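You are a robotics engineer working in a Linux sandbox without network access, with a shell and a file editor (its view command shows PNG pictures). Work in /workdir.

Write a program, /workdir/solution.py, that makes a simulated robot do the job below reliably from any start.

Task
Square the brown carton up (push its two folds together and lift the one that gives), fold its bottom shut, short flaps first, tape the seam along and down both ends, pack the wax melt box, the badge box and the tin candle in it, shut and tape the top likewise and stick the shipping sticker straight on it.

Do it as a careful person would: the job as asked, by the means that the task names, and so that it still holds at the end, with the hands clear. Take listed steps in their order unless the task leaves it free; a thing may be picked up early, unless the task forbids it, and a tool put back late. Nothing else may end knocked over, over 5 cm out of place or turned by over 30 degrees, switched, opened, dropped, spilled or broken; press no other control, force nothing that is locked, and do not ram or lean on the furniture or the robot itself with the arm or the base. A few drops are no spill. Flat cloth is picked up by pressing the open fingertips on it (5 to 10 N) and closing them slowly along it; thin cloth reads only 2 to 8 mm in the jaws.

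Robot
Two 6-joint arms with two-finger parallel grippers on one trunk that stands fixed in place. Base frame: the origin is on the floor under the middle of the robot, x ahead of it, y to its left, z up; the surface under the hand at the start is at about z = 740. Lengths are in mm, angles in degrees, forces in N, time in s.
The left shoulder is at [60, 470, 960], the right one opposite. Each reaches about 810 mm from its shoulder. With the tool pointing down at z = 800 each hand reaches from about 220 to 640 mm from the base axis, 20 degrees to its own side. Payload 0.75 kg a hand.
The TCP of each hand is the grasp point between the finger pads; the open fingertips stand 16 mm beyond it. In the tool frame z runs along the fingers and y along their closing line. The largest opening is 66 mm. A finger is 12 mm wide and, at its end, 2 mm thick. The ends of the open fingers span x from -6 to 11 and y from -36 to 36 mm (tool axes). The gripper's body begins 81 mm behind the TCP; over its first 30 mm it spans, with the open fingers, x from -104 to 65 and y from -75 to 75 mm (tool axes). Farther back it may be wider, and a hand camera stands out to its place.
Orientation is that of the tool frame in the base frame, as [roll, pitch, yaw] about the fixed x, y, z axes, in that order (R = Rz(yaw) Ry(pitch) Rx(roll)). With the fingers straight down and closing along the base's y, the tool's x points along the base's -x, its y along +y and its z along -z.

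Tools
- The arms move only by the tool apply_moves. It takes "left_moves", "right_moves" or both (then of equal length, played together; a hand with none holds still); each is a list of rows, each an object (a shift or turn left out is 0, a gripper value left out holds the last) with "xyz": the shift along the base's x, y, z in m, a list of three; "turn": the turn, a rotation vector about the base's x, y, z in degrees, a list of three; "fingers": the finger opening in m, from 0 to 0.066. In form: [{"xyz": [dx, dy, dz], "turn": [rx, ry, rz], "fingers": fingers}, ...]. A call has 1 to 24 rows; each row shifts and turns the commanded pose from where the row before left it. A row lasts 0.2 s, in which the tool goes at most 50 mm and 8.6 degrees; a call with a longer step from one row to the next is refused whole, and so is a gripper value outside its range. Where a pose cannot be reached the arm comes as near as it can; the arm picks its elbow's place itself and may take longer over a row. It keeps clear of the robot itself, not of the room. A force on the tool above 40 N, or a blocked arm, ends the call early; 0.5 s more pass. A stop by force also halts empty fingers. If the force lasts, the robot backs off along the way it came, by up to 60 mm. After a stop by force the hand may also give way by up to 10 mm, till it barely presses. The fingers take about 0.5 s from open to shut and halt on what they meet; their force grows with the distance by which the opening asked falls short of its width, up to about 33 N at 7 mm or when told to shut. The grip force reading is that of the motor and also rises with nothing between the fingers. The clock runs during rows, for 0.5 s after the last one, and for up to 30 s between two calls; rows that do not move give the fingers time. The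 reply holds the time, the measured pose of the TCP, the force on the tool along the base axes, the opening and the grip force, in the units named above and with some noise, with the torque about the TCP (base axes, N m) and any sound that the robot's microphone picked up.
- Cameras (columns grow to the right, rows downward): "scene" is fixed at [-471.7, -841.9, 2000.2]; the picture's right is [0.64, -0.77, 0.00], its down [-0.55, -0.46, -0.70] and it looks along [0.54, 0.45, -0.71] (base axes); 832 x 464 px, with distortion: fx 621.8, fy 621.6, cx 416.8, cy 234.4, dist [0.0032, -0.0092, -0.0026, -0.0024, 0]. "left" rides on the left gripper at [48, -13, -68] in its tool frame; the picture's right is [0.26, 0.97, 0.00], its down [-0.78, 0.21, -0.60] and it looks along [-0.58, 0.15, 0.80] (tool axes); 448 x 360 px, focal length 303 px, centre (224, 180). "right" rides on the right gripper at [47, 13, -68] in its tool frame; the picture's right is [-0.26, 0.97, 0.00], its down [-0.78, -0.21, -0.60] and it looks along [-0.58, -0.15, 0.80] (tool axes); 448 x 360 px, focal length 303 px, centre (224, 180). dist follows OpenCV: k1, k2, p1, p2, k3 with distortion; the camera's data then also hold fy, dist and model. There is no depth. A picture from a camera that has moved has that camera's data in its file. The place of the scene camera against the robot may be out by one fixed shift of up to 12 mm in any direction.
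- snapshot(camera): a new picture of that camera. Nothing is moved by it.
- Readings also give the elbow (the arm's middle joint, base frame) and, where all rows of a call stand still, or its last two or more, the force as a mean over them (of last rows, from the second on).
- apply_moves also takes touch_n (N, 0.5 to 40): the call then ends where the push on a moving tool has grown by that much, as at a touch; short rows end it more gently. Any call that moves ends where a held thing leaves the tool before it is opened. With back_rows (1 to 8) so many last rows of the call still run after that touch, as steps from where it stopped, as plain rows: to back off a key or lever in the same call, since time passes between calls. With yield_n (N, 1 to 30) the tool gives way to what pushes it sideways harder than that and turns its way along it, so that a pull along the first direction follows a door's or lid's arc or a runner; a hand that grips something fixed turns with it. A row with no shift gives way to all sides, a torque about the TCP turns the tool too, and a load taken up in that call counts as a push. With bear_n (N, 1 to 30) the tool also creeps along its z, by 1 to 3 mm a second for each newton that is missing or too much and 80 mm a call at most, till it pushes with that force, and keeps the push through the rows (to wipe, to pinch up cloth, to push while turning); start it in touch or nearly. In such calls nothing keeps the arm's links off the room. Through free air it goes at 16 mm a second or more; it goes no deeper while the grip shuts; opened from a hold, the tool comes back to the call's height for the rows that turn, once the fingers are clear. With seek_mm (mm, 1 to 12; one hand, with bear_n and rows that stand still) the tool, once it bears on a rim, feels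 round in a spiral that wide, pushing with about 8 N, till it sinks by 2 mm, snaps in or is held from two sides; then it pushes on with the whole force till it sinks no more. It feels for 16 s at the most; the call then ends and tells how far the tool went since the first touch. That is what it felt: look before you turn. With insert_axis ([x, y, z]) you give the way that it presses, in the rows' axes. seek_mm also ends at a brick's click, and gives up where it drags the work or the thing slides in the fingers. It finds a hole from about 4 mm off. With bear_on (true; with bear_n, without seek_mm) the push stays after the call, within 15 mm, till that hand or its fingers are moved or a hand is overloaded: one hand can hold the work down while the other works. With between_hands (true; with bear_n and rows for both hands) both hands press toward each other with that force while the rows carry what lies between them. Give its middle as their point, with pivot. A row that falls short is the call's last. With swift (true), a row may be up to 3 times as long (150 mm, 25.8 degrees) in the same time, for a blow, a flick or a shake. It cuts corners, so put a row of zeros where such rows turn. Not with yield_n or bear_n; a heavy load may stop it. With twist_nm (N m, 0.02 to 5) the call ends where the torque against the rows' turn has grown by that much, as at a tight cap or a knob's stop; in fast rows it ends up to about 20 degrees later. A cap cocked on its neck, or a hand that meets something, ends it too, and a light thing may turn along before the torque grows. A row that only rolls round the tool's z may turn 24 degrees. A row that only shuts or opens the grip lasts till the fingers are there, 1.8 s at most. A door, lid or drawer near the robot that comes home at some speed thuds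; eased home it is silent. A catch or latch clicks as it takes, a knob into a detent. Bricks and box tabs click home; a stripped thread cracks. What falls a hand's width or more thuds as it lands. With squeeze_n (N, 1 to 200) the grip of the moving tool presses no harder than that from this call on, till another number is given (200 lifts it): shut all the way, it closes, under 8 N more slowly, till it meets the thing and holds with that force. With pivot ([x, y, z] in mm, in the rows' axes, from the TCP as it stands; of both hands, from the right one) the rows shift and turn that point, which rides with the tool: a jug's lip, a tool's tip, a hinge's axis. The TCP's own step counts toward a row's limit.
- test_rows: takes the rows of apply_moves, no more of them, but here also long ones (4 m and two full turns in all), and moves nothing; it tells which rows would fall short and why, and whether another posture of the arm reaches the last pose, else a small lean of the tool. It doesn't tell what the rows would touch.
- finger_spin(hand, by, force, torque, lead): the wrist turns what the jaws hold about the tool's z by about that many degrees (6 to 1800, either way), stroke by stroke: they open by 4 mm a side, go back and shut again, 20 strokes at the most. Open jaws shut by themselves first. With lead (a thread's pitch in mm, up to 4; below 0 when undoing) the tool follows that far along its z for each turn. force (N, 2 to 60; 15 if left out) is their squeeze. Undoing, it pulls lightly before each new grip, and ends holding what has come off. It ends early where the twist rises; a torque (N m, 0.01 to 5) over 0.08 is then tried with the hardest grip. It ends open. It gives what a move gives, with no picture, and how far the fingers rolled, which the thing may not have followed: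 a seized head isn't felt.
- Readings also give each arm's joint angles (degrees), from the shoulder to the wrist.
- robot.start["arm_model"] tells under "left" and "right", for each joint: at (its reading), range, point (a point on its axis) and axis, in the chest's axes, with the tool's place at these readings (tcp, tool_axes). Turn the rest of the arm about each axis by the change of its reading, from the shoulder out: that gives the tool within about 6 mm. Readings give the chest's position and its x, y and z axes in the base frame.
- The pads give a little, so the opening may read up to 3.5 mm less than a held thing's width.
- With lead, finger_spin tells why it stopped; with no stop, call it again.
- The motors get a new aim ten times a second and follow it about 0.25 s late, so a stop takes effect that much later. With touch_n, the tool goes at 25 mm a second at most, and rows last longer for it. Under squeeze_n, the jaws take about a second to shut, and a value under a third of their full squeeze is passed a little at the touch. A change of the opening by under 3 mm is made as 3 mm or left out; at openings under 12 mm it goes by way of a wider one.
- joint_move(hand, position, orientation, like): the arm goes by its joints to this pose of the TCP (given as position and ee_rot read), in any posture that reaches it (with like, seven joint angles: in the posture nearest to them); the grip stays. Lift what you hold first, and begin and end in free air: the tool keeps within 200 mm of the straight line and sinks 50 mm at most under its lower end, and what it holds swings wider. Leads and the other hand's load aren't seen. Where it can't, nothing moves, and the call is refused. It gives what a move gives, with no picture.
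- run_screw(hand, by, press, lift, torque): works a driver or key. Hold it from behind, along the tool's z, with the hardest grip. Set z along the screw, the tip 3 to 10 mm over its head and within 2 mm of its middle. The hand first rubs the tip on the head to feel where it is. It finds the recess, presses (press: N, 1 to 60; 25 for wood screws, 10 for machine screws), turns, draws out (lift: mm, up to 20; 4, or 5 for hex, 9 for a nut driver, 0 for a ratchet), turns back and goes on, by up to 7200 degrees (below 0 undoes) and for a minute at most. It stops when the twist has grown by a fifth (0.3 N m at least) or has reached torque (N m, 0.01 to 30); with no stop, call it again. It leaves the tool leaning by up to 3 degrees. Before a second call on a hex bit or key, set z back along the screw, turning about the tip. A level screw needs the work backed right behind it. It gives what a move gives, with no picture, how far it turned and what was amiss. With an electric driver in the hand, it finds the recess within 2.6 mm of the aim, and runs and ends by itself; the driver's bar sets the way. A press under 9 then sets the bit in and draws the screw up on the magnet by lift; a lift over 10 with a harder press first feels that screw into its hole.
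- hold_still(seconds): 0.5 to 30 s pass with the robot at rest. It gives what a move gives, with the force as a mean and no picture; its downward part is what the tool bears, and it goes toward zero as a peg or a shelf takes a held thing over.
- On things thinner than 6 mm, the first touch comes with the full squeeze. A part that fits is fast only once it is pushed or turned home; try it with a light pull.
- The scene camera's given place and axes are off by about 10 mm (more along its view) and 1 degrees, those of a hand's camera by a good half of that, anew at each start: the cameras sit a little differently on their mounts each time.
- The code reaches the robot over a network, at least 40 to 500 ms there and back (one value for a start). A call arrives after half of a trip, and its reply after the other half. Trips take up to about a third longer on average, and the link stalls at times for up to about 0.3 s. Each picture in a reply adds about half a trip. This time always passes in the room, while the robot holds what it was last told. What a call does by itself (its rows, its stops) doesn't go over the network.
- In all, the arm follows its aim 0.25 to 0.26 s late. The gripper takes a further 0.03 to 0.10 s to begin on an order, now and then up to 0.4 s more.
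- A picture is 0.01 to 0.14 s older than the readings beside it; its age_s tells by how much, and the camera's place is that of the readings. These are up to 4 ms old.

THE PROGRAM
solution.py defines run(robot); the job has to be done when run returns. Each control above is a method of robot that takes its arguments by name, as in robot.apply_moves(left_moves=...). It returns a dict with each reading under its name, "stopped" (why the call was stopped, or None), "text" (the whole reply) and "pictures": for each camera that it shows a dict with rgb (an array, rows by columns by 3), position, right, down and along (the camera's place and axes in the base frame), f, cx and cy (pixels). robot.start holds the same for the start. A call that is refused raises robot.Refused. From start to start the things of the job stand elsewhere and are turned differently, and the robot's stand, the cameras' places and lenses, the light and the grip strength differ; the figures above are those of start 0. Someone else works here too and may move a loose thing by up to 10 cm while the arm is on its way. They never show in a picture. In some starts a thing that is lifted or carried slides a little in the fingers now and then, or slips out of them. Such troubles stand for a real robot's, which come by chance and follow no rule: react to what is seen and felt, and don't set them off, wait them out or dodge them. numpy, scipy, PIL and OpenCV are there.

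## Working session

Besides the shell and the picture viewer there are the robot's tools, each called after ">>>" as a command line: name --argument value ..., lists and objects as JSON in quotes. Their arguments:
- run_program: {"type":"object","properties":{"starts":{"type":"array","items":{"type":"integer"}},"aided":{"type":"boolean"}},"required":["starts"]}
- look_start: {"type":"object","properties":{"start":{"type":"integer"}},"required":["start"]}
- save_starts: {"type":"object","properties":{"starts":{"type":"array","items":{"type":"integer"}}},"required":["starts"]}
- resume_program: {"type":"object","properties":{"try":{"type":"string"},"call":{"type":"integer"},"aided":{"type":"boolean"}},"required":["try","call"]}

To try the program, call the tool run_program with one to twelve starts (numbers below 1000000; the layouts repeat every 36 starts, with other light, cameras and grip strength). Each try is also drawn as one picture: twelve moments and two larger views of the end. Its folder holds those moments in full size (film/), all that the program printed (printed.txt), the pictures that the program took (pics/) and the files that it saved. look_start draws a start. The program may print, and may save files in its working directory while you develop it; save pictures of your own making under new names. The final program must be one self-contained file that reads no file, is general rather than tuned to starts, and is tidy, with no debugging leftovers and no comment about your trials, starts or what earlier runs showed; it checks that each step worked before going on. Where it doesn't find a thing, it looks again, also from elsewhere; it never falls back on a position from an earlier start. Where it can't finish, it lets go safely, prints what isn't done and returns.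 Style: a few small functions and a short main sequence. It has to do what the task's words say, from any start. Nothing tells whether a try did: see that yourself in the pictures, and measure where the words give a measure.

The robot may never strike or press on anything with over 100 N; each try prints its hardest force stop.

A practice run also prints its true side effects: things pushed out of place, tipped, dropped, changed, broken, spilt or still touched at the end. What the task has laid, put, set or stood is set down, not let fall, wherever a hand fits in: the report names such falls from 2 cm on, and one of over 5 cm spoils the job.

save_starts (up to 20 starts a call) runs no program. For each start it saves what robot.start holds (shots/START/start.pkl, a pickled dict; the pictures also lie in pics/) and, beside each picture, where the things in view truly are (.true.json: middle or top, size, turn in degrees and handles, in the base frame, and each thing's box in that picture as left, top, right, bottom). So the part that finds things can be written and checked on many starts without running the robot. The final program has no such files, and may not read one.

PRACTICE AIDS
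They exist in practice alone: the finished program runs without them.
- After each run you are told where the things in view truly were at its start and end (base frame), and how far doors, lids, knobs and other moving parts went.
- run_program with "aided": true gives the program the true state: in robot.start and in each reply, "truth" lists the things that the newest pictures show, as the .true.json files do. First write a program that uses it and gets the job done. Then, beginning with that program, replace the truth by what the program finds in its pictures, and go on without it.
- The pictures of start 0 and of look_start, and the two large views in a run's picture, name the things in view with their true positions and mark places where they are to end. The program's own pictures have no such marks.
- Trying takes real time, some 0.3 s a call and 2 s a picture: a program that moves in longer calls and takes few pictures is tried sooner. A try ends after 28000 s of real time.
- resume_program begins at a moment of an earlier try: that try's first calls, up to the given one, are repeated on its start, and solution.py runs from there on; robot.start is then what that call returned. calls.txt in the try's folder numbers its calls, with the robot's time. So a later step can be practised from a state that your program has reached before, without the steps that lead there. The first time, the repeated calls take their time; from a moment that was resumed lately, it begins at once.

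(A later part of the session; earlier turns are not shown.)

```bash
cd /workdir; ls; ls src tools; wc -l src/*.py; cat tools/bd; cat tools/dev.py
```

```text
pics
runs
shots
solution.py
src
start0
tools
view
src:
p1_geometry.py
p2_arms.py
p3_vision.py
p4_things.py
p5_job.py
p6_goods.py
p7_carton.py
p8_tape.py
p8b_label.py
p9_main.py

tools:
base.py
base_old.py
bd
cal1.py
cal2.py
colstat.py
crop.py
dev.py
dry
e1.py
e10.py
e11.py
e12.py
e13.py
e14.py
e15.py
e16.py
e17.py
e18.py
e19.py
e2.py
e20.py
e21.py
e22.py
e23.py
e24.py
e25.py
e26.py
e27.py
e28.py
e29.py
e3.py
e30.py
e31.py
e32.py
e33.py
e34.py
e35.py
e36.py
e37.py
e38.py
e39.py
e4.py
e40.py
e41.py
e42.py
e43.py
e44.py
e45.py
e46.py
e47.py
e48.py
e49.py
e5.py
e50.py
e51.py
e52.py
e53.py
e54.py
e55.py
e6.py
e7.py
e8.py
e9.py
ed.py
edges.py
fric.py
fric2.py
kfit.py
layouts.py
lg
mk
mk_h.py
mock.py
mock_extra.py
mock_far.py
mockall
o2.py
off.py
ortho.py
rips.py
rl
sheet.py
show.py
st
tp.py
vis.py
why.py
x1.py
x10.py
x11.py
x12.py
x13.py
x2.py
x3.py
x4.py
x5.py
x6.py
x7.py
x8.py
x9.py
  161 src/p1_geometry.py
  297 src/p2_arms.py
  123 src/p3_vision.py
  282 src/p4_things.py
  161 src/p5_job.py
  130 src/p6_goods.py
  250 src/p7_carton.py
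  286 src/p8_tape.py
  153 src/p8b_label.py
   56 src/p9_main.py
 1899 total
#!/usr/bin/env python3
# bd [last=STEP] [from=RUN:STEP[:ASSTEP]] [x=file]
import sys,glob,pickle
o=dict(a.split('=') for a in sys.argv[1:]); st=first=None
if 'from' in o:
    r,first,*as_=o['from'].split(':'); d=sorted(glob.glob(f'/workdir/runs/{r}*'))[0]; st=pickle.load(open(d+'/states.pkl','rb'))[first]; first=(as_ or [first])[0]; print('resume',d.split('/')[-1],'call',st[0])
s=''.join(open(f).read() for f in sorted(glob.glob('/workdir/src/p*.py')))
s+=f"\nSTATE={st!r}\nFIRST={first!r}\nLAST={o.get('last')!r}\nLATER={o.get('later')}\n"+open('/workdir/tools/dev.py').read()
if 'x' in o: s+=open(f"/workdir/tools/{o['x']}.py").read()
compile(s,'solution.py','exec'); open('/workdir/solution.py','w').write(s)

# ================================================================ DEV
import pickle, base64, time, traceback, sys
np.set_printoptions(precision=1, suppress=True, linewidth=220)
_LOG=None; SHOTS=[]; TRUTH={}; CALLS=[0]; STATES={}
def log(*a):
    global _LOG
    if _LOG is None: _LOG=open('log.txt','w')
    print(*a,file=_LOG,flush=True)
class Spy:
    def __init__(s,r): s.r=r; s.start=r.start; s.Refused=r.Refused; s.last=r.start; s.note(r.start)
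    def note(s,r):
        s.truth={t['name'].replace('brown carton ',''):t for t in r.get('truth') or []}; TRUTH.update(s.truth)
    def __getattr__(s,n):
        if n.startswith('__'): raise AttributeError(n)
        def f(**k):
            try: r=getattr(s.r,n)(**k)
            except s.Refused as e: log('      ! REFUSED',n,str(e)[:120]); raise
            CALLS[0]+=1; s.note(r)
            if n!='snapshot': s.last=r
            s.extra=[l for l in r['text'].split('\n') if not l.startswith(('left_','right_','chest','time','stops so')) and 'joints allow' not in l]
            if n!='snapshot' and s.extra: log('      !',' | '.join(s.extra)[:200])
            return r
        return f
def _caller(n=1):
    f=sys._getframe(2); names=[]
    while f and len(names)<n:
        if f.f_code.co_name not in('go','grip','move','_move','<lambda>','<listcomp>','<genexpr>','run','look','_view'): names.append(f.f_code.co_name)
        f=f.f_back
    return '<'.join(names)
I=lambda v:' '.join(str(int(round(x))) for x in v)
F1=lambda v:' '.join('%.1f'%x for x in v)
_m=Rig.move
def _move(s,paths,*a,**k):
    try: _m(s,paths,*a,**k)
    finally:
        for arm in paths: log(f'[{CALLS[0]}]',_caller(),arm.name[0],F1(arm.pose.p),'e',F1(-arm.lag),'F',I(arm.force),'P',I(arm.goal.push),('Mz %.2f roller '%(arm.pose.R[:,2]@arm.torque)+I(on_carton(arm.pose.p+arm.pose.R@arm.tool)) if arm.weight else ''),'op',arm.opening,'q',I(arm.q))
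Rig.move=_move
_j=Rig.jump
def _jump(s,arm,q,*a,**k):
    _j(s,arm,q,*a,**k); log(f'[{CALLS[0]}] jump',arm.name[0],I(arm.pose.p),'q',I(arm.q))
Rig.jump=_jump
def _view(s,arm=None):
    name=arm.name if arm else 'scene'; pic=s.robot.snapshot(camera=name)['pictures'][name]; v=View(s,arm,pic); v.truth=dict(s.robot.truth); v.n=CALLS[0]
    cv2.imwrite(f'v{v.n:03d}_{name}.png',pic['rgb'][...,::-1])
    SHOTS.append(dict(n=v.n,cam=name,pic={k:x for k,x in pic.items() if k!='rgb'},q=v.q,truth=v.truth,by=_caller(2),opening=arm.opening if arm else None,poses=[(a.pose.p,a.pose.R) for a in s.arms]))
    pickle.dump(dict(shots=SHOTS,cal=[(a.offsets,a.shift,tuple(a.mount[:2]),tuple(a.given_mount[:2])) for a in s.arms],scene=s.scene_error,
        tones={(a.name if a else 'scene'):t for a,t in s.table_tones.items()},fingers=[None if a.finger_mask is None else np.packbits(a.finger_mask>0) for a in s.arms]),open('shots.pkl','wb'))
    return v
Rig.view=_view
def true_carton(T):
    ths=[T[n]['now'] if n!='back wall' else 180-T[n]['now'] for n in ('left wall','right wall','back wall') if n in T]
    if not ths: return None
    th=ths[0]; e=vec(cosd(th),0,sind(th)); H=[vec(-105,0,0),vec(105,0,0),vec(105,0,0)+150*e,vec(-105,0,0)+150*e]; M=[];W=[]; fl={}
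    for k,n in enumerate(['front','right','back','left']):
        d=unit(H[(k+1)%4]-H[k]); c=(H[k]+H[(k+1)%4])/2+1.75*np.cross([0,1,0],d); key='brown carton' if k==0 else n+' wall'
        if key in T: M.append(c); W.append(T[key]['centre'])
        for end,sg in (('top',1),('bottom',-1)):
            t=T.get(f'{n} {end} flap')
            if t: M.append(c+sg*vec(0,(51,47)[k%2],0)); W.append(t['pivot']); fl[n[0]+end[0]]=round(t['now'])
    if len(M)<3: return None
    M=np.array(M);W=np.array(W); R=Rotation.align_vectors(W-W.mean(0),M-M.mean(0))[0].as_matrix(); c=W.mean(0)-R@M.mean(0)+R@(75*e)
    return f"{F1(c)} az {bearing(R[:,0]):.1f} uz {R[2,0]:.2f} vz {R[2,1]:.2f} th {th:.0f} "+' '.join(f'{k}={v}' for k,v in fl.items())
def union(views):
    T={}
    for v in views: T.update(v.truth)
    return T
_fc=fit_carton
def fit_carton(views,guesses,*a,**k):
    t=time.time(); c,q=_fc(views,guesses,*a,**k)
    log(f'  ## [{CALLS[0]}] {_caller()} {c.stance} {F1(c[:4])} flaps {I(c[4:8])} q {q:.2f} ({time.time()-t:.0f}s) | true',true_carton(union(views))); return c,q
QS=[]; _bf=best_fit
def best_fit(*a,**k):
    r=_bf(*a,**k); QS.append(r[1]); return r
_loc=Thing.locate
def _locate(s,views,*a,**k):
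    QS.clear()
    ok=_loc(s,views,*a,**k); t=union(views).get({'tape gun':'red tape gun','sticker':'label feeder'}.get(s.name,s.name))
    log(f'  ## [{CALLS[0]}] {_caller()} {s.name}',F1([*s.pose.p[:2],bearing(s.pose.R[:,0])]) if ok else 'NOT FOUND',F1(10*np.array(QS[-2:])),'| true',t and (t['centre'],t['yaw'],t['tilt'])); return ok
Thing.locate=_locate
_ti=Trouble.__init__
def _tinit(s,*a): _ti(s,*a); log('  ## TROUBLE',*a)
Trouble.__init__=_tinit
JOB=None
def on_carton(p): c=JOB.carton; d=p-c.at(0,0,0); return vec(d@c.u,d@c.w,d[2])
def true_gun(t,Rg):
    hv=np.array(t['handles'][0])-t['centre']
    def f(x):
        R=rotation(x)@Rg
        return np.r_[R@vec(-89,-17,0)-hv,np.degrees(np.arccos(R[2,2]))-t['tilt'],x*.1]
    R=rotation(least_squares(f,np.zeros(3)).x)@Rg
    return t['centre']+R@ROLLER,R
_sh=see_hold
def see_hold(job):
    n=len(SHOTS); P=job.rig.right.pose; h=hold=slipped(0,SWIVEL)
    try: h=_sh(job); return h
    finally:
        T={}
        for s in SHOTS[n:]: T.update(s['truth'])
        g0,g1=P.carry(hold.inverse()),P.carry(h.inverse()); t=T.get('red tape gun')
        log('  ## hold: roller nominal',F1(on_carton(g0.p+g0.R@ROLLER)),'fit',F1(on_carton(g1.p+g1.R@ROLLER)),'raw',F1(FITS[-2][0]) if len(FITS[-2][0])==5 else '',[round(f[1],2) for f in FITS if len(f[0])==5][-1:],'true',t and (F1(on_carton(true_gun(t,g0.R)[0])),F1(rotvec(g0.R.T@true_gun(t,g0.R)[1]))))
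FITS=[]; _fit=fit
def fit(*a,**k):
    r=_fit(*a,**k); FITS.append(r); return r
_it=is_taped
def is_taped(job):
    r=_it(job); log('  ## taped',r); return r
_st=shows_tape
def shows_tape(*a):
    r=_st(*a); log('  ## shows',''.join(str(int(x)) for x in r),''.join(str(int(x)) for x in sum(_st(*a[:-1],t/10)*1 for t in range(1,10)))); return r
_ip=is_packed
def is_packed(job,good):
    r=_ip(job,good); t=SHOTS[-1]['truth'].get(good.name); log('  ## packed',good.name,r,'q %.2f'%QS[-1],'true',t and (I(on_carton(vec(*t['centre']))),round(t['yaw']-job.carton.angle),t['tilt'])); return r
_so=sticker_on
def sticker_on(job):
    r=_so(job); t=union(job.views).get('shipping sticker'); log('  ## sticker',r,'q %.2f'%QS[-1],'true',t and (I(on_carton(vec(*t['centre']))),round(t['yaw']-job.carton.angle),t['tilt'])); return r
def enc(o,job):
    if isinstance(o,(Pose,Carton)): return ('@',type(o).__name__,[enc(x,job) for x in o])
    if isinstance(o,Thing): return ('@','thing',o.name)
    if isinstance(o,Arm): return ('@','arm',o.name)
    if isinstance(o,View): return None
    if isinstance(o,list): return [enc(x,job) for x in o]
    if isinstance(o,dict): return ('@','dict',[(enc(k,job),enc(v,job)) for k,v in o.items()])
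    if isinstance(o,np.ndarray) and o.size>10000: return ('@','mask',np.packbits(o>0))
    return o
def dec(o,job):
    if isinstance(o,list): return [dec(x,job) for x in o]
    if isinstance(o,tuple) and o and isinstance(o[0],str) and o[0]=='@':
        k,v=o[1:]
        if k=='thing': return [t for t in things(job) if t.name==v][0]
        if k=='arm': return getattr(job.rig,v)
        if k=='dict': return {dec(a,job):dec(b,job) for a,b in v}
        if k=='mask': return np.float32(np.unpackbits(v).reshape(360,448))
        return globals()[k](*[dec(x,job) for x in v])
    return o
things=lambda job:(*job.goods,job.gun,job.feeder)
def objs(job): return [job,job.rig,*job.rig.arms,*things(job)]
SKIP={'rig','robot','goods','gun','feeder','left','right','arms','views','home','parts','solids','colours','size','period'}
def save(job,name):
    import zlib
    STATES[name]=(CALLS[0],base64.b64encode(zlib.compress(pickle.dumps([{k:enc(v,job) for k,v in o.__dict__.items() if k not in SKIP} for o in objs(job)]))).decode())
    pickle.dump(STATES,open('states.pkl','wb'))
def restore(job):
    import zlib
    CALLS[0]=STATE[0]
    for o,d in zip(objs(job),pickle.loads(zlib.decompress(base64.b64decode(STATE[1])))): o.__dict__.update({k:dec(v,job) for k,v in d.items()})
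def begin(robot):
    spy=Spy(robot)
    if STATE: spy.start=dict(spy.start,pictures={h:dict(position=[0,0,0],along=[0,0,1],right=[1,0,0]) for h in('left','right')})
    global JOB
    job=JOB=Job(spy)
    if STATE: restore(job)
    if LATER:
        CALLS[0]=LATER; job.rig.take(robot.start); job.expect()
        for a in job.rig.arms: a.settle()
    return job
def run(robot):
    job=begin(robot); names=[f.__name__ for f in STEPS]; t0=time.time()
    for step in STEPS[names.index(FIRST) if FIRST else 0:names.index(LAST)+1 if LAST else None]:
        save(job,step.__name__); log(f'==== {step.__name__} call {CALLS[0]} real {time.time()-t0:.0f} sim {job.rig.robot.last["time"]}')
        try: step(job)
        except Exception: log('==== FAILED',traceback.format_exc()[-700:]); print('FAILED',step.__name__)
        else: continue
        if step.__name__ not in('fill','tape_top','gun_back') and not(step.__name__=='tape_bottom' and not job.guesses and seam_is_taped(job,job.carton).mean()>.7): return
    save(job,'end'); log(f'==== end call {CALLS[0]} real {time.time()-t0:.0f} sim {job.rig.robot.last["time"]}')
```

```bash
cd /workdir; cat src/p1*.py src/p2*.py
```

```text
"""Erects, packs, tapes and labels the brown carton with two arms.

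Lengths are in mm, angles in degrees and forces in N, all in the base frame.
"""
import itertools
from contextlib import suppress
from functools import lru_cache
from typing import NamedTuple

import cv2
import numpy as np
from scipy.ndimage import binary_fill_holes, map_coordinates
from scipy.optimize import least_squares
from scipy.sparse import coo_matrix
from scipy.sparse.csgraph import connected_components
from scipy.spatial import cKDTree
from scipy.spatial.transform import Rotation


class Trouble(Exception):
    """A step could not be done."""


# ---------------------------------------------------------------- geometry

def vec(*values):
    return np.array(values, float)


X, Y, UP = np.eye(3)
ZERO = np.zeros(3)
TABLE = 740.0
norm = np.linalg.norm


def unit(v):
    return np.asarray(v, float) / norm(v)


def sind(angle):
    return np.sin(np.radians(angle))


def cosd(angle):
    return np.cos(np.radians(angle))


def wrap(angle, period=360):
    return (angle + period / 2) % period - period / 2


def heading(angle):
    return vec(cosd(angle), sind(angle), 0)


def slope(direction, angle):
    return direction * cosd(angle) + UP * sind(angle)


def bearing(v):
    return np.degrees(np.arctan2(v[1], v[0]))


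def rotation(vector):
    return cv2.Rodrigues(np.radians(vector))[0]


def rotvec(R):
    return Rotation.from_matrix(R).as_rotvec(degrees=True)


def frame(z, x):
    """The axes with this z whose x is nearest to the given one."""
    z = unit(z)
    x = unit(x - z * (x @ z))
    return np.c_[x, np.cross(z, x), z]


def leaning(towards, angle):
    """The direction of downward fingers whose wrist leans towards one side."""
    return -towards * sind(angle) - UP * cosd(angle)


class Pose(NamedTuple):
    """A place and axes; for a hand, those of the point between its fingertips."""
    p: np.ndarray
    R: np.ndarray
    fingers: float = None
    push: np.ndarray = ZERO

    def moved(self, shift):
        return self._replace(p=self.p + shift)

    def opened(self, fingers):
        return self._replace(fingers=fingers)

    def pushing(self, push):
        return self._replace(push=push)

    def carry(self, local):
        return Pose(self.p + self.R @ local.p, self.R @ local.R)

    def inverse(self):
        return Pose(-self.R.T @ self.p, self.R.T)

    def towards(self, other, part):
        R = rotation(part * rotvec(other.R @ self.R.T)) @ self.R
        return Pose(self.p + part * (other.p - self.p), R, other.fingers,
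                    self.push + part * (other.push - self.push))

    def steps_to(self, other, shift, turn):
        need = max(norm(other.p - self.p) / shift, norm(rotvec(other.R @ self.R.T)) / turn,
                   norm(other.push - self.push) / 3)
        return max(1, int(np.ceil(need - 1e-6)))


def on_table(x, y, angle, height=0):
    return Pose(vec(x, y, TABLE + height), rotation(angle * UP))


def slab(corner, a, b, c):
    return corner + np.array(list(itertools.product((0, 1), repeat=3))) @ np.array([a, b, c])


def block(centre, size):
    return slab(centre - vec(*size) / 2, *np.diag(size))


def drum(centre, radius, height):
    return np.array([centre + radius * heading(a) + z * UP for a in range(0, 360, 18) for z in (-height / 2, height / 2)])


def placed(pose, parts):
    return [pose.p + part @ pose.R.T for part in parts]


def cloud(slabs):
    """Points that fill the slabs."""
    points = []
    for corners in slabs:
        edges = corners[[4, 2, 1]] - corners[0]
        blends = np.meshgrid(*[np.linspace(0, 1, int(norm(edge) / 9) + 2) for edge in edges])
        points.append(corners[0] + np.reshape(blends, (3, -1)).T @ edges)
    return np.vstack(points)


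def gap(obstacles, slabs):
    """How near the slabs come to the obstacles (a tree of points), up to 40 mm."""
    return min(obstacles.query(cloud(slabs), distance_upper_bound=40)[0].min(), 40)


def choose(options, score, enough):
    """The first option that scores enough, or else the best."""
    scored = []
    for option in options:
        scored.append((score(option), option))
        if scored[-1][0] >= enough:
            break
    if not scored:
        raise Trouble("there is no room")
    return max(scored, key=lambda pair: pair[0])[1]

# ---------------------------------------------------------------- arms

LIMITS = vec([-175, 175], [-104, 70], [2, 178], [-175, 175], [-105, 126], [-175, 175])
STIFFNESS = vec(72, 380, 300, 30, 115, 30)  # of the joints, N m per radian
UPPER_ARM, FOREARM, HAND, TIP = vec(60, 0, 300), 300, 216, 16
OPEN = 66
HAND_PARTS = [slab(vec(-6, 33 * side, 0), 12 * X, 3 * side * Y, vec(flare, 29 * side, -68))
              for side in (1, -1) for flare in (18, -18)] + [
    block(vec(0, 0, -112), (36, 150, 30)), block(vec(-82, 0, -122), (44, 42, 36)),
    block(vec(56, 0, -90), (18, 30, 16)), block(vec(0, 0, -170), (50, 60, 90))]
PLATFORM_FRONT, PLATFORM_TOP = 178, 845  # the robot keeps its hands out of this corner


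class Arm:
    """One arm's kinematics, with its calibration and its joints' sag, play and give."""

    def __init__(self, name, side, home):
        self.name, self.side, self.home = name, side, home
        self.shoulder = vec(60, 470 * side, 960)
        self.offsets, self.shift = np.zeros(6), ZERO
        self.mount = self.finger_mask = None
        self.drop_load()

    def drop_load(self):
        self.tool, self.weight, self.centre = ZERO, 0, ZERO

    def forward(self, q):
        R = rotation(-self.side * q[0] * UP) @ rotation(q[1] * Y)
        p = self.shoulder + R @ UPPER_ARM
        R = R @ rotation(q[2] * Y)
        p = p + FOREARM * R[:, 2]
        R = R @ rotation(-self.side * q[3] * UP) @ rotation(q[4] * Y) @ rotation(-self.side * q[5] * UP)
        return Pose(p + HAND * R[:, 2], R)

    def inverse(self, pose):
        """The joint angles of both wrist postures, or none beyond reach."""
        wrist = pose.p - HAND * pose.R[:, 2] - self.shoulder
        upper, kink = norm(UPPER_ARM), np.arctan2(UPPER_ARM[0], UPPER_ARM[2])
        cosine = (wrist @ wrist - upper ** 2 - FOREARM ** 2) / (2 * upper * FOREARM)
        if abs(cosine) > 1:
            return []
        bend = np.arccos(cosine)
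        lift = (np.arctan2(norm(wrist[:2]), wrist[2])
                - np.arctan2(FOREARM * np.sin(bend), upper + FOREARM * cosine))
        swing, lift, bend = bearing(wrist), np.degrees(lift - kink), np.degrees(bend + kink)
        M = (rotation(swing * UP) @ rotation((lift + bend) * Y)).T @ pose.R
        first, last = bearing(M[:, 2]), bearing(M[2] * [-1, 1, 1])
        tilt = np.degrees(np.arccos(np.clip(M[2, 2], -1, 1)))
        signs = vec(-self.side, 1, 1, -self.side, 1, -self.side)
        return [wrap(signs * vec(swing, lift, bend, first + flip, sign * tilt, last + flip))
                for flip, sign in ((0, 1), (180, -1))]

    def true(self, q):
        return self.forward(q + self.offsets).moved(self.shift)

    def postures(self, pose):
        return [q - self.offsets for q in self.inverse(pose.moved(-self.shift))]

    def nearest(self, options, q):
        if not options:
            raise Trouble(f"a place is out of the {self.name} arm's reach")
        return min((q + wrap(option - q) for option in options), key=lambda option: abs(option - q).sum())

    def follow(self, path, q):
        """The ease of a path (how far the joints stay from their ends and from straight), and its last joint angles."""
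        ease = np.inf
        for a, b in zip(path[:1] + path, path):
            count = a.steps_to(b, 50, 12)
            for k in range(1, count + 1):
                options = self.postures(a.towards(b, k / count))
                if not options:
                    return -999, q
                q = self.nearest(options, q)
                ease = min(ease, (q - LIMITS[:, 0]).min(), (LIMITS[:, 1] - q).min(), abs(q[4]) - 8, q[2] - 25)
        return ease, q

    def way_home(self, pose, q):
        """The ease of the way home, the joint angles there, and the pose there: turned as it is, or more easily."""
        z = pose.R[:, 2]
        turns = (Rotation.align_vectors([aim], [z])[0].as_matrix() for aim in (z, -UP, z + .7 * X - .3 * UP))
        ends = (Pose(self.home, turn @ pose.R, OPEN) for turn in turns)
        return choose(((*self.follow([pose, end], q), end) for end in ends), lambda way: way[0], 12)

    def best_posture(self, path):
        """The ease of the path, from home and back there, and the joint angles to begin it with."""
        options = [(-999, None)]
        for q in self.postures(path[0]):
            ease, last = self.follow(path, q)
            if ease >= 0:
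                there, q, _ = self.way_home(path[0], q)
                ease = min(ease, there, self.way_home(path[-1], last)[0])
            options.append((ease, q))
        return max(options, key=lambda option: option[0])

    def easiest(self, paths):
        return choose(paths, lambda path: self.best_posture(path)[0], 10)

    def sag_and_play(self, q):
        pose = self.forward(q)
        reach = norm((pose.p - 116 * pose.R[:, 2] - self.shoulder)[:2]) / 1000
        return vec(0, 2.4 * reach, .4, 0, 0, 0), vec(.12, .33 + 1.05 * reach, .3, .2, .25, .12)

    def give(self, q, pose):
        """How far the joints give under the pose's push and the load's weight."""
        force = pose.push + self.weight * UP
        if not force.any():
            return 0
        torque = np.cross(pose.R @ self.tool, pose.push) + np.cross(pose.R @ self.centre, self.weight * UP)
        here = self.forward(q)
        nudged = [self.forward(q + .01 * joint) for joint in np.eye(6)]
        work = vec(*[force @ (n.p - here.p) + torque @ np.radians(rotvec(n.R @ here.R.T)) for n in nudged])
        return np.degrees(work / 1000 / np.radians(.01) / STIFFNESS)

    def read(self, reply):
        R = Rotation.from_euler("xyz", reply[self.name + "_ee_rot"], degrees=True).as_matrix()
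        tips = Pose(reply[self.name + "_position"] + TIP * R[:, 2], R)
        rough = np.delete(reply[self.name + "_joint angles"], 2)
        self.q = self.nearest(self.inverse(tips), rough) if rough[2] > 25 and abs(rough[4]) > 8 else rough
        self.pose = self.true(self.q)
        self.force = vec(*reply[self.name + "_contact_force"])
        self.torque = vec(*reply[self.name + "_ft_torque"])
        self.opening = reply[self.name + "_opening"]

    def settle(self, sent=None):
        """Takes the present pose as the goal, after a stop or a move by the joints."""
        self.goal, self.wanted, self.turned_at = self.pose, self.q, self.q
        self.way, self.travel, self.bias = np.zeros((3, 6))
        self.sent = sent or self.forward(self.q - self.sag_and_play(self.q)[0])

    def command(self, pose):
        """What must be sent for the hand to come to rest at the pose, with its push."""
        q = self.wanted = self.nearest(self.postures(pose), self.wanted)
        change = q - self.turned_at
        moves = abs(change) > .1
        self.travel = np.where(moves, self.travel * (np.sign(change) == self.way) + abs(change), self.travel)
        self.way = np.where(moves, np.sign(change), self.way)
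        self.turned_at = np.where(moves, q, self.turned_at)
        sag, play = self.sag_and_play(q)
        return self.forward(q - sag - self.bias + play * self.way + self.give(q, pose))

    def rows_to(self, target, count, fingers):
        tcp = [pose.p - TIP * pose.R[:, 2] for pose in (self.sent, target)]
        row = {"xyz": list((tcp[1] - tcp[0]) / count / 1000), "turn": list(rotvec(target.R @ self.sent.R.T) / count)}
        if fingers is not None:
            row["fingers"] = fingers / 1000
        self.sent = target
        return [row] * count

    def learn(self):
        """Corrects for what is left of the error after a move through free air."""
        error = self.q - self.wanted
        if abs(error).max() < 1.5:
            self.bias = np.clip(self.bias + .7 * error * (self.travel > .8), -.8, .8)

    @property
    def lag(self):
        return self.goal.p - self.pose.p


class Rig:
    """The robot: moves its arms along paths of poses and takes pictures."""

    def __init__(self, robot):
        self.robot, self.heard = robot, ""
        self.left = Arm("left", 1, vec(340, 220, 1030))
        self.right = Arm("right", -1, vec(360, -400, 1030))
        self.arms = (self.left, self.right)
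        self.scene_error, self.table_tones, self.table_front, self.table_left = np.zeros(6), {}, None, None
        self.take(robot.start)
        for arm in self.arms:
            arm.settle()
            picture = robot.start["pictures"][arm.name]
            arm.given_mount = arm.mount = arm.forward(arm.q).inverse().carry(camera_pose(picture))

    def take(self, reply):
        for arm in self.arms:
            arm.read(reply)
        self.heard += " ".join(line for line in reply["text"].split("\n") if line.startswith("heard"))

    def move(self, paths, step=40, turn=7, free=False, **options):
        """Plays equally long paths for one or both arms; it is trouble if they end early."""
        rows = {arm: [] for arm in paths}
        if not all(arm.postures(pose) for arm, path in paths.items() for pose in path):
            raise Trouble("a place is out of reach")
        for poses in zip(*paths.values()):
            count = max(arm.goal.steps_to(pose, step, turn) for arm, pose in zip(paths, poses))
            for k in range(1, count + 1):
                targets = [arm.command(arm.goal.towards(pose, k / count)) for arm, pose in zip(paths, poses)]
                split = max(arm.sent.steps_to(target, 46, 8.3) for arm, target in zip(paths, targets))
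                for arm, pose, target in zip(paths, poses, targets):
                    rows[arm] += arm.rows_to(target, split, pose.fingers)
            for arm, pose in zip(paths, poses):
                arm.goal = pose.opened(None)
        for first in range(0, max(map(len, rows.values())), 24):
            batch = {arm.name + "_moves": rows[arm][first:first + 24] for arm in rows}
            reply = self.robot.apply_moves(**batch, **options)
            self.take(reply)
            stop = reply["stopped"] or ("out of reach" if "out of reach" in reply["text"] else None)
            if stop:
                for arm in self.arms if "measured one" in reply["text"] else paths:
                    arm.settle()
                raise Trouble(f"a move was stopped: {stop}")
        if free:
            for arm in paths:
                arm.learn()

    def go(self, arm, *path, **options):
        self.move({arm: path}, **options)

    def grip(self, arm, fingers, **options):
        self.go(arm, *[arm.goal.opened(fingers)] * 5, **options)

    def take_hold(self, arm, width, squeeze=200):
        self.grip(arm, 0, squeeze_n=squeeze)
        self.check_hold(arm, width)

    def check_hold(self, arm, width):
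        if not width - 5 < arm.opening < max(width + 4, 13):
            raise Trouble(f"the {arm.name} hand has no proper hold")

    def wait(self, seconds):
        self.take(self.robot.hold_still(seconds=seconds))

    def jump(self, arm, q):
        """Goes by the joints, which is safe only high above the table; if need be with the wrist raised."""
        raised = [np.r_[0, -20, 100, arm.q[3:] + part * (q - arm.q)[3:]] for part in (0, .33, .67, 1)]
        for stops in ([q], raised + [q]):
            try:
                for stop in stops:
                    sent = arm.forward(stop - arm.sag_and_play(stop)[0])
                    angles = Rotation.from_matrix(sent.R).as_euler("xyz", degrees=True)
                    self.take(self.robot.joint_move(hand=arm.name, position=list(sent.p - TIP * sent.R[:, 2]),
                                                    orientation=list(angles), like=list(np.insert(stop, 2, 0))))
                    arm.settle(sent)
                return
            except self.robot.Refused:
                continue
        raise Trouble(f"the {arm.name} arm finds no way to its next posture")

    def enter(self, paths):
        """Takes the hands to the first poses of their paths, in postures that can follow them."""
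        for arm, path in paths.items():
            ease, q = arm.best_posture(path)
            if ease < 0:
                raise Trouble(f"the {arm.name} arm cannot follow its path")
            self.jump(arm, q)
        self.move({arm: path[:1] for arm, path in paths.items()}, free=True)

    def leave(self, *arms):
        self.move({arm: [arm.way_home(arm.goal, arm.q)[2]] * 3 for arm in arms})

    def strive(self, arm, *path, **options):
        """Goes on along the path whatever stops it on the way."""
        for pose in path:
            try:
                self.go(arm, pose, **options)
            except Trouble:
                arm.settle()

    def retrace(self, arm, path):
        """Goes back along the path to its first pose, to put down what the hand holds, as long as it holds it."""
        reached = np.argmin([norm(pose.p - arm.goal.p) for pose in path])
        for pose in path[reached::-1]:
            if arm.opening > 12:
                self.strive(arm, pose.opened(None), step=20, turn=5)

    def back_off(self, *arms):
        """Lets go and takes the hands home from wherever they are."""
        for arm in arms:
            arm.drop_load()
            if arm.pose.p[2] < 1000:
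                here = arm.pose.opened(min(arm.opening + 28, OPEN))
                back = here.moved(-60 * here.R[:, 2])
                self.strive(arm, here, here, back, back.moved(40 * UP), step=20)
            self.strive(arm, *[arm.way_home(arm.pose, arm.q)[2]] * 2, step=25)

    def touch_table(self, arms):
        """Lowers the hands until each stalls under a growing force; gives their heights then."""
        seen, heights = {arm: [] for arm in arms}, {}
        for _ in range(25):
            self.move({arm: [arm.goal.moved(-UP)] for arm in arms if arm not in heights})
            for arm in set(arms) - set(heights):
                seen[arm].append((arm.pose.p[2], arm.force[2]))
                z, force = np.transpose(seen[arm])
                rise = force[-1] - np.median(force[:-2]) if len(z) > 2 else 0
                if rise > 14 or rise > 5.5 and z[-3] - z[-1] < .6:
                    heights[arm] = z[-1]
            if len(heights) == len(arms):
                return heights
        raise Trouble("the table is not where it should be")

    def view(self, arm=None):
        """A new picture from that arm's camera, or else from the scene camera."""
        name = arm.name if arm else "scene"
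        return View(self, arm, self.robot.snapshot(camera=name)["pictures"][name])
```

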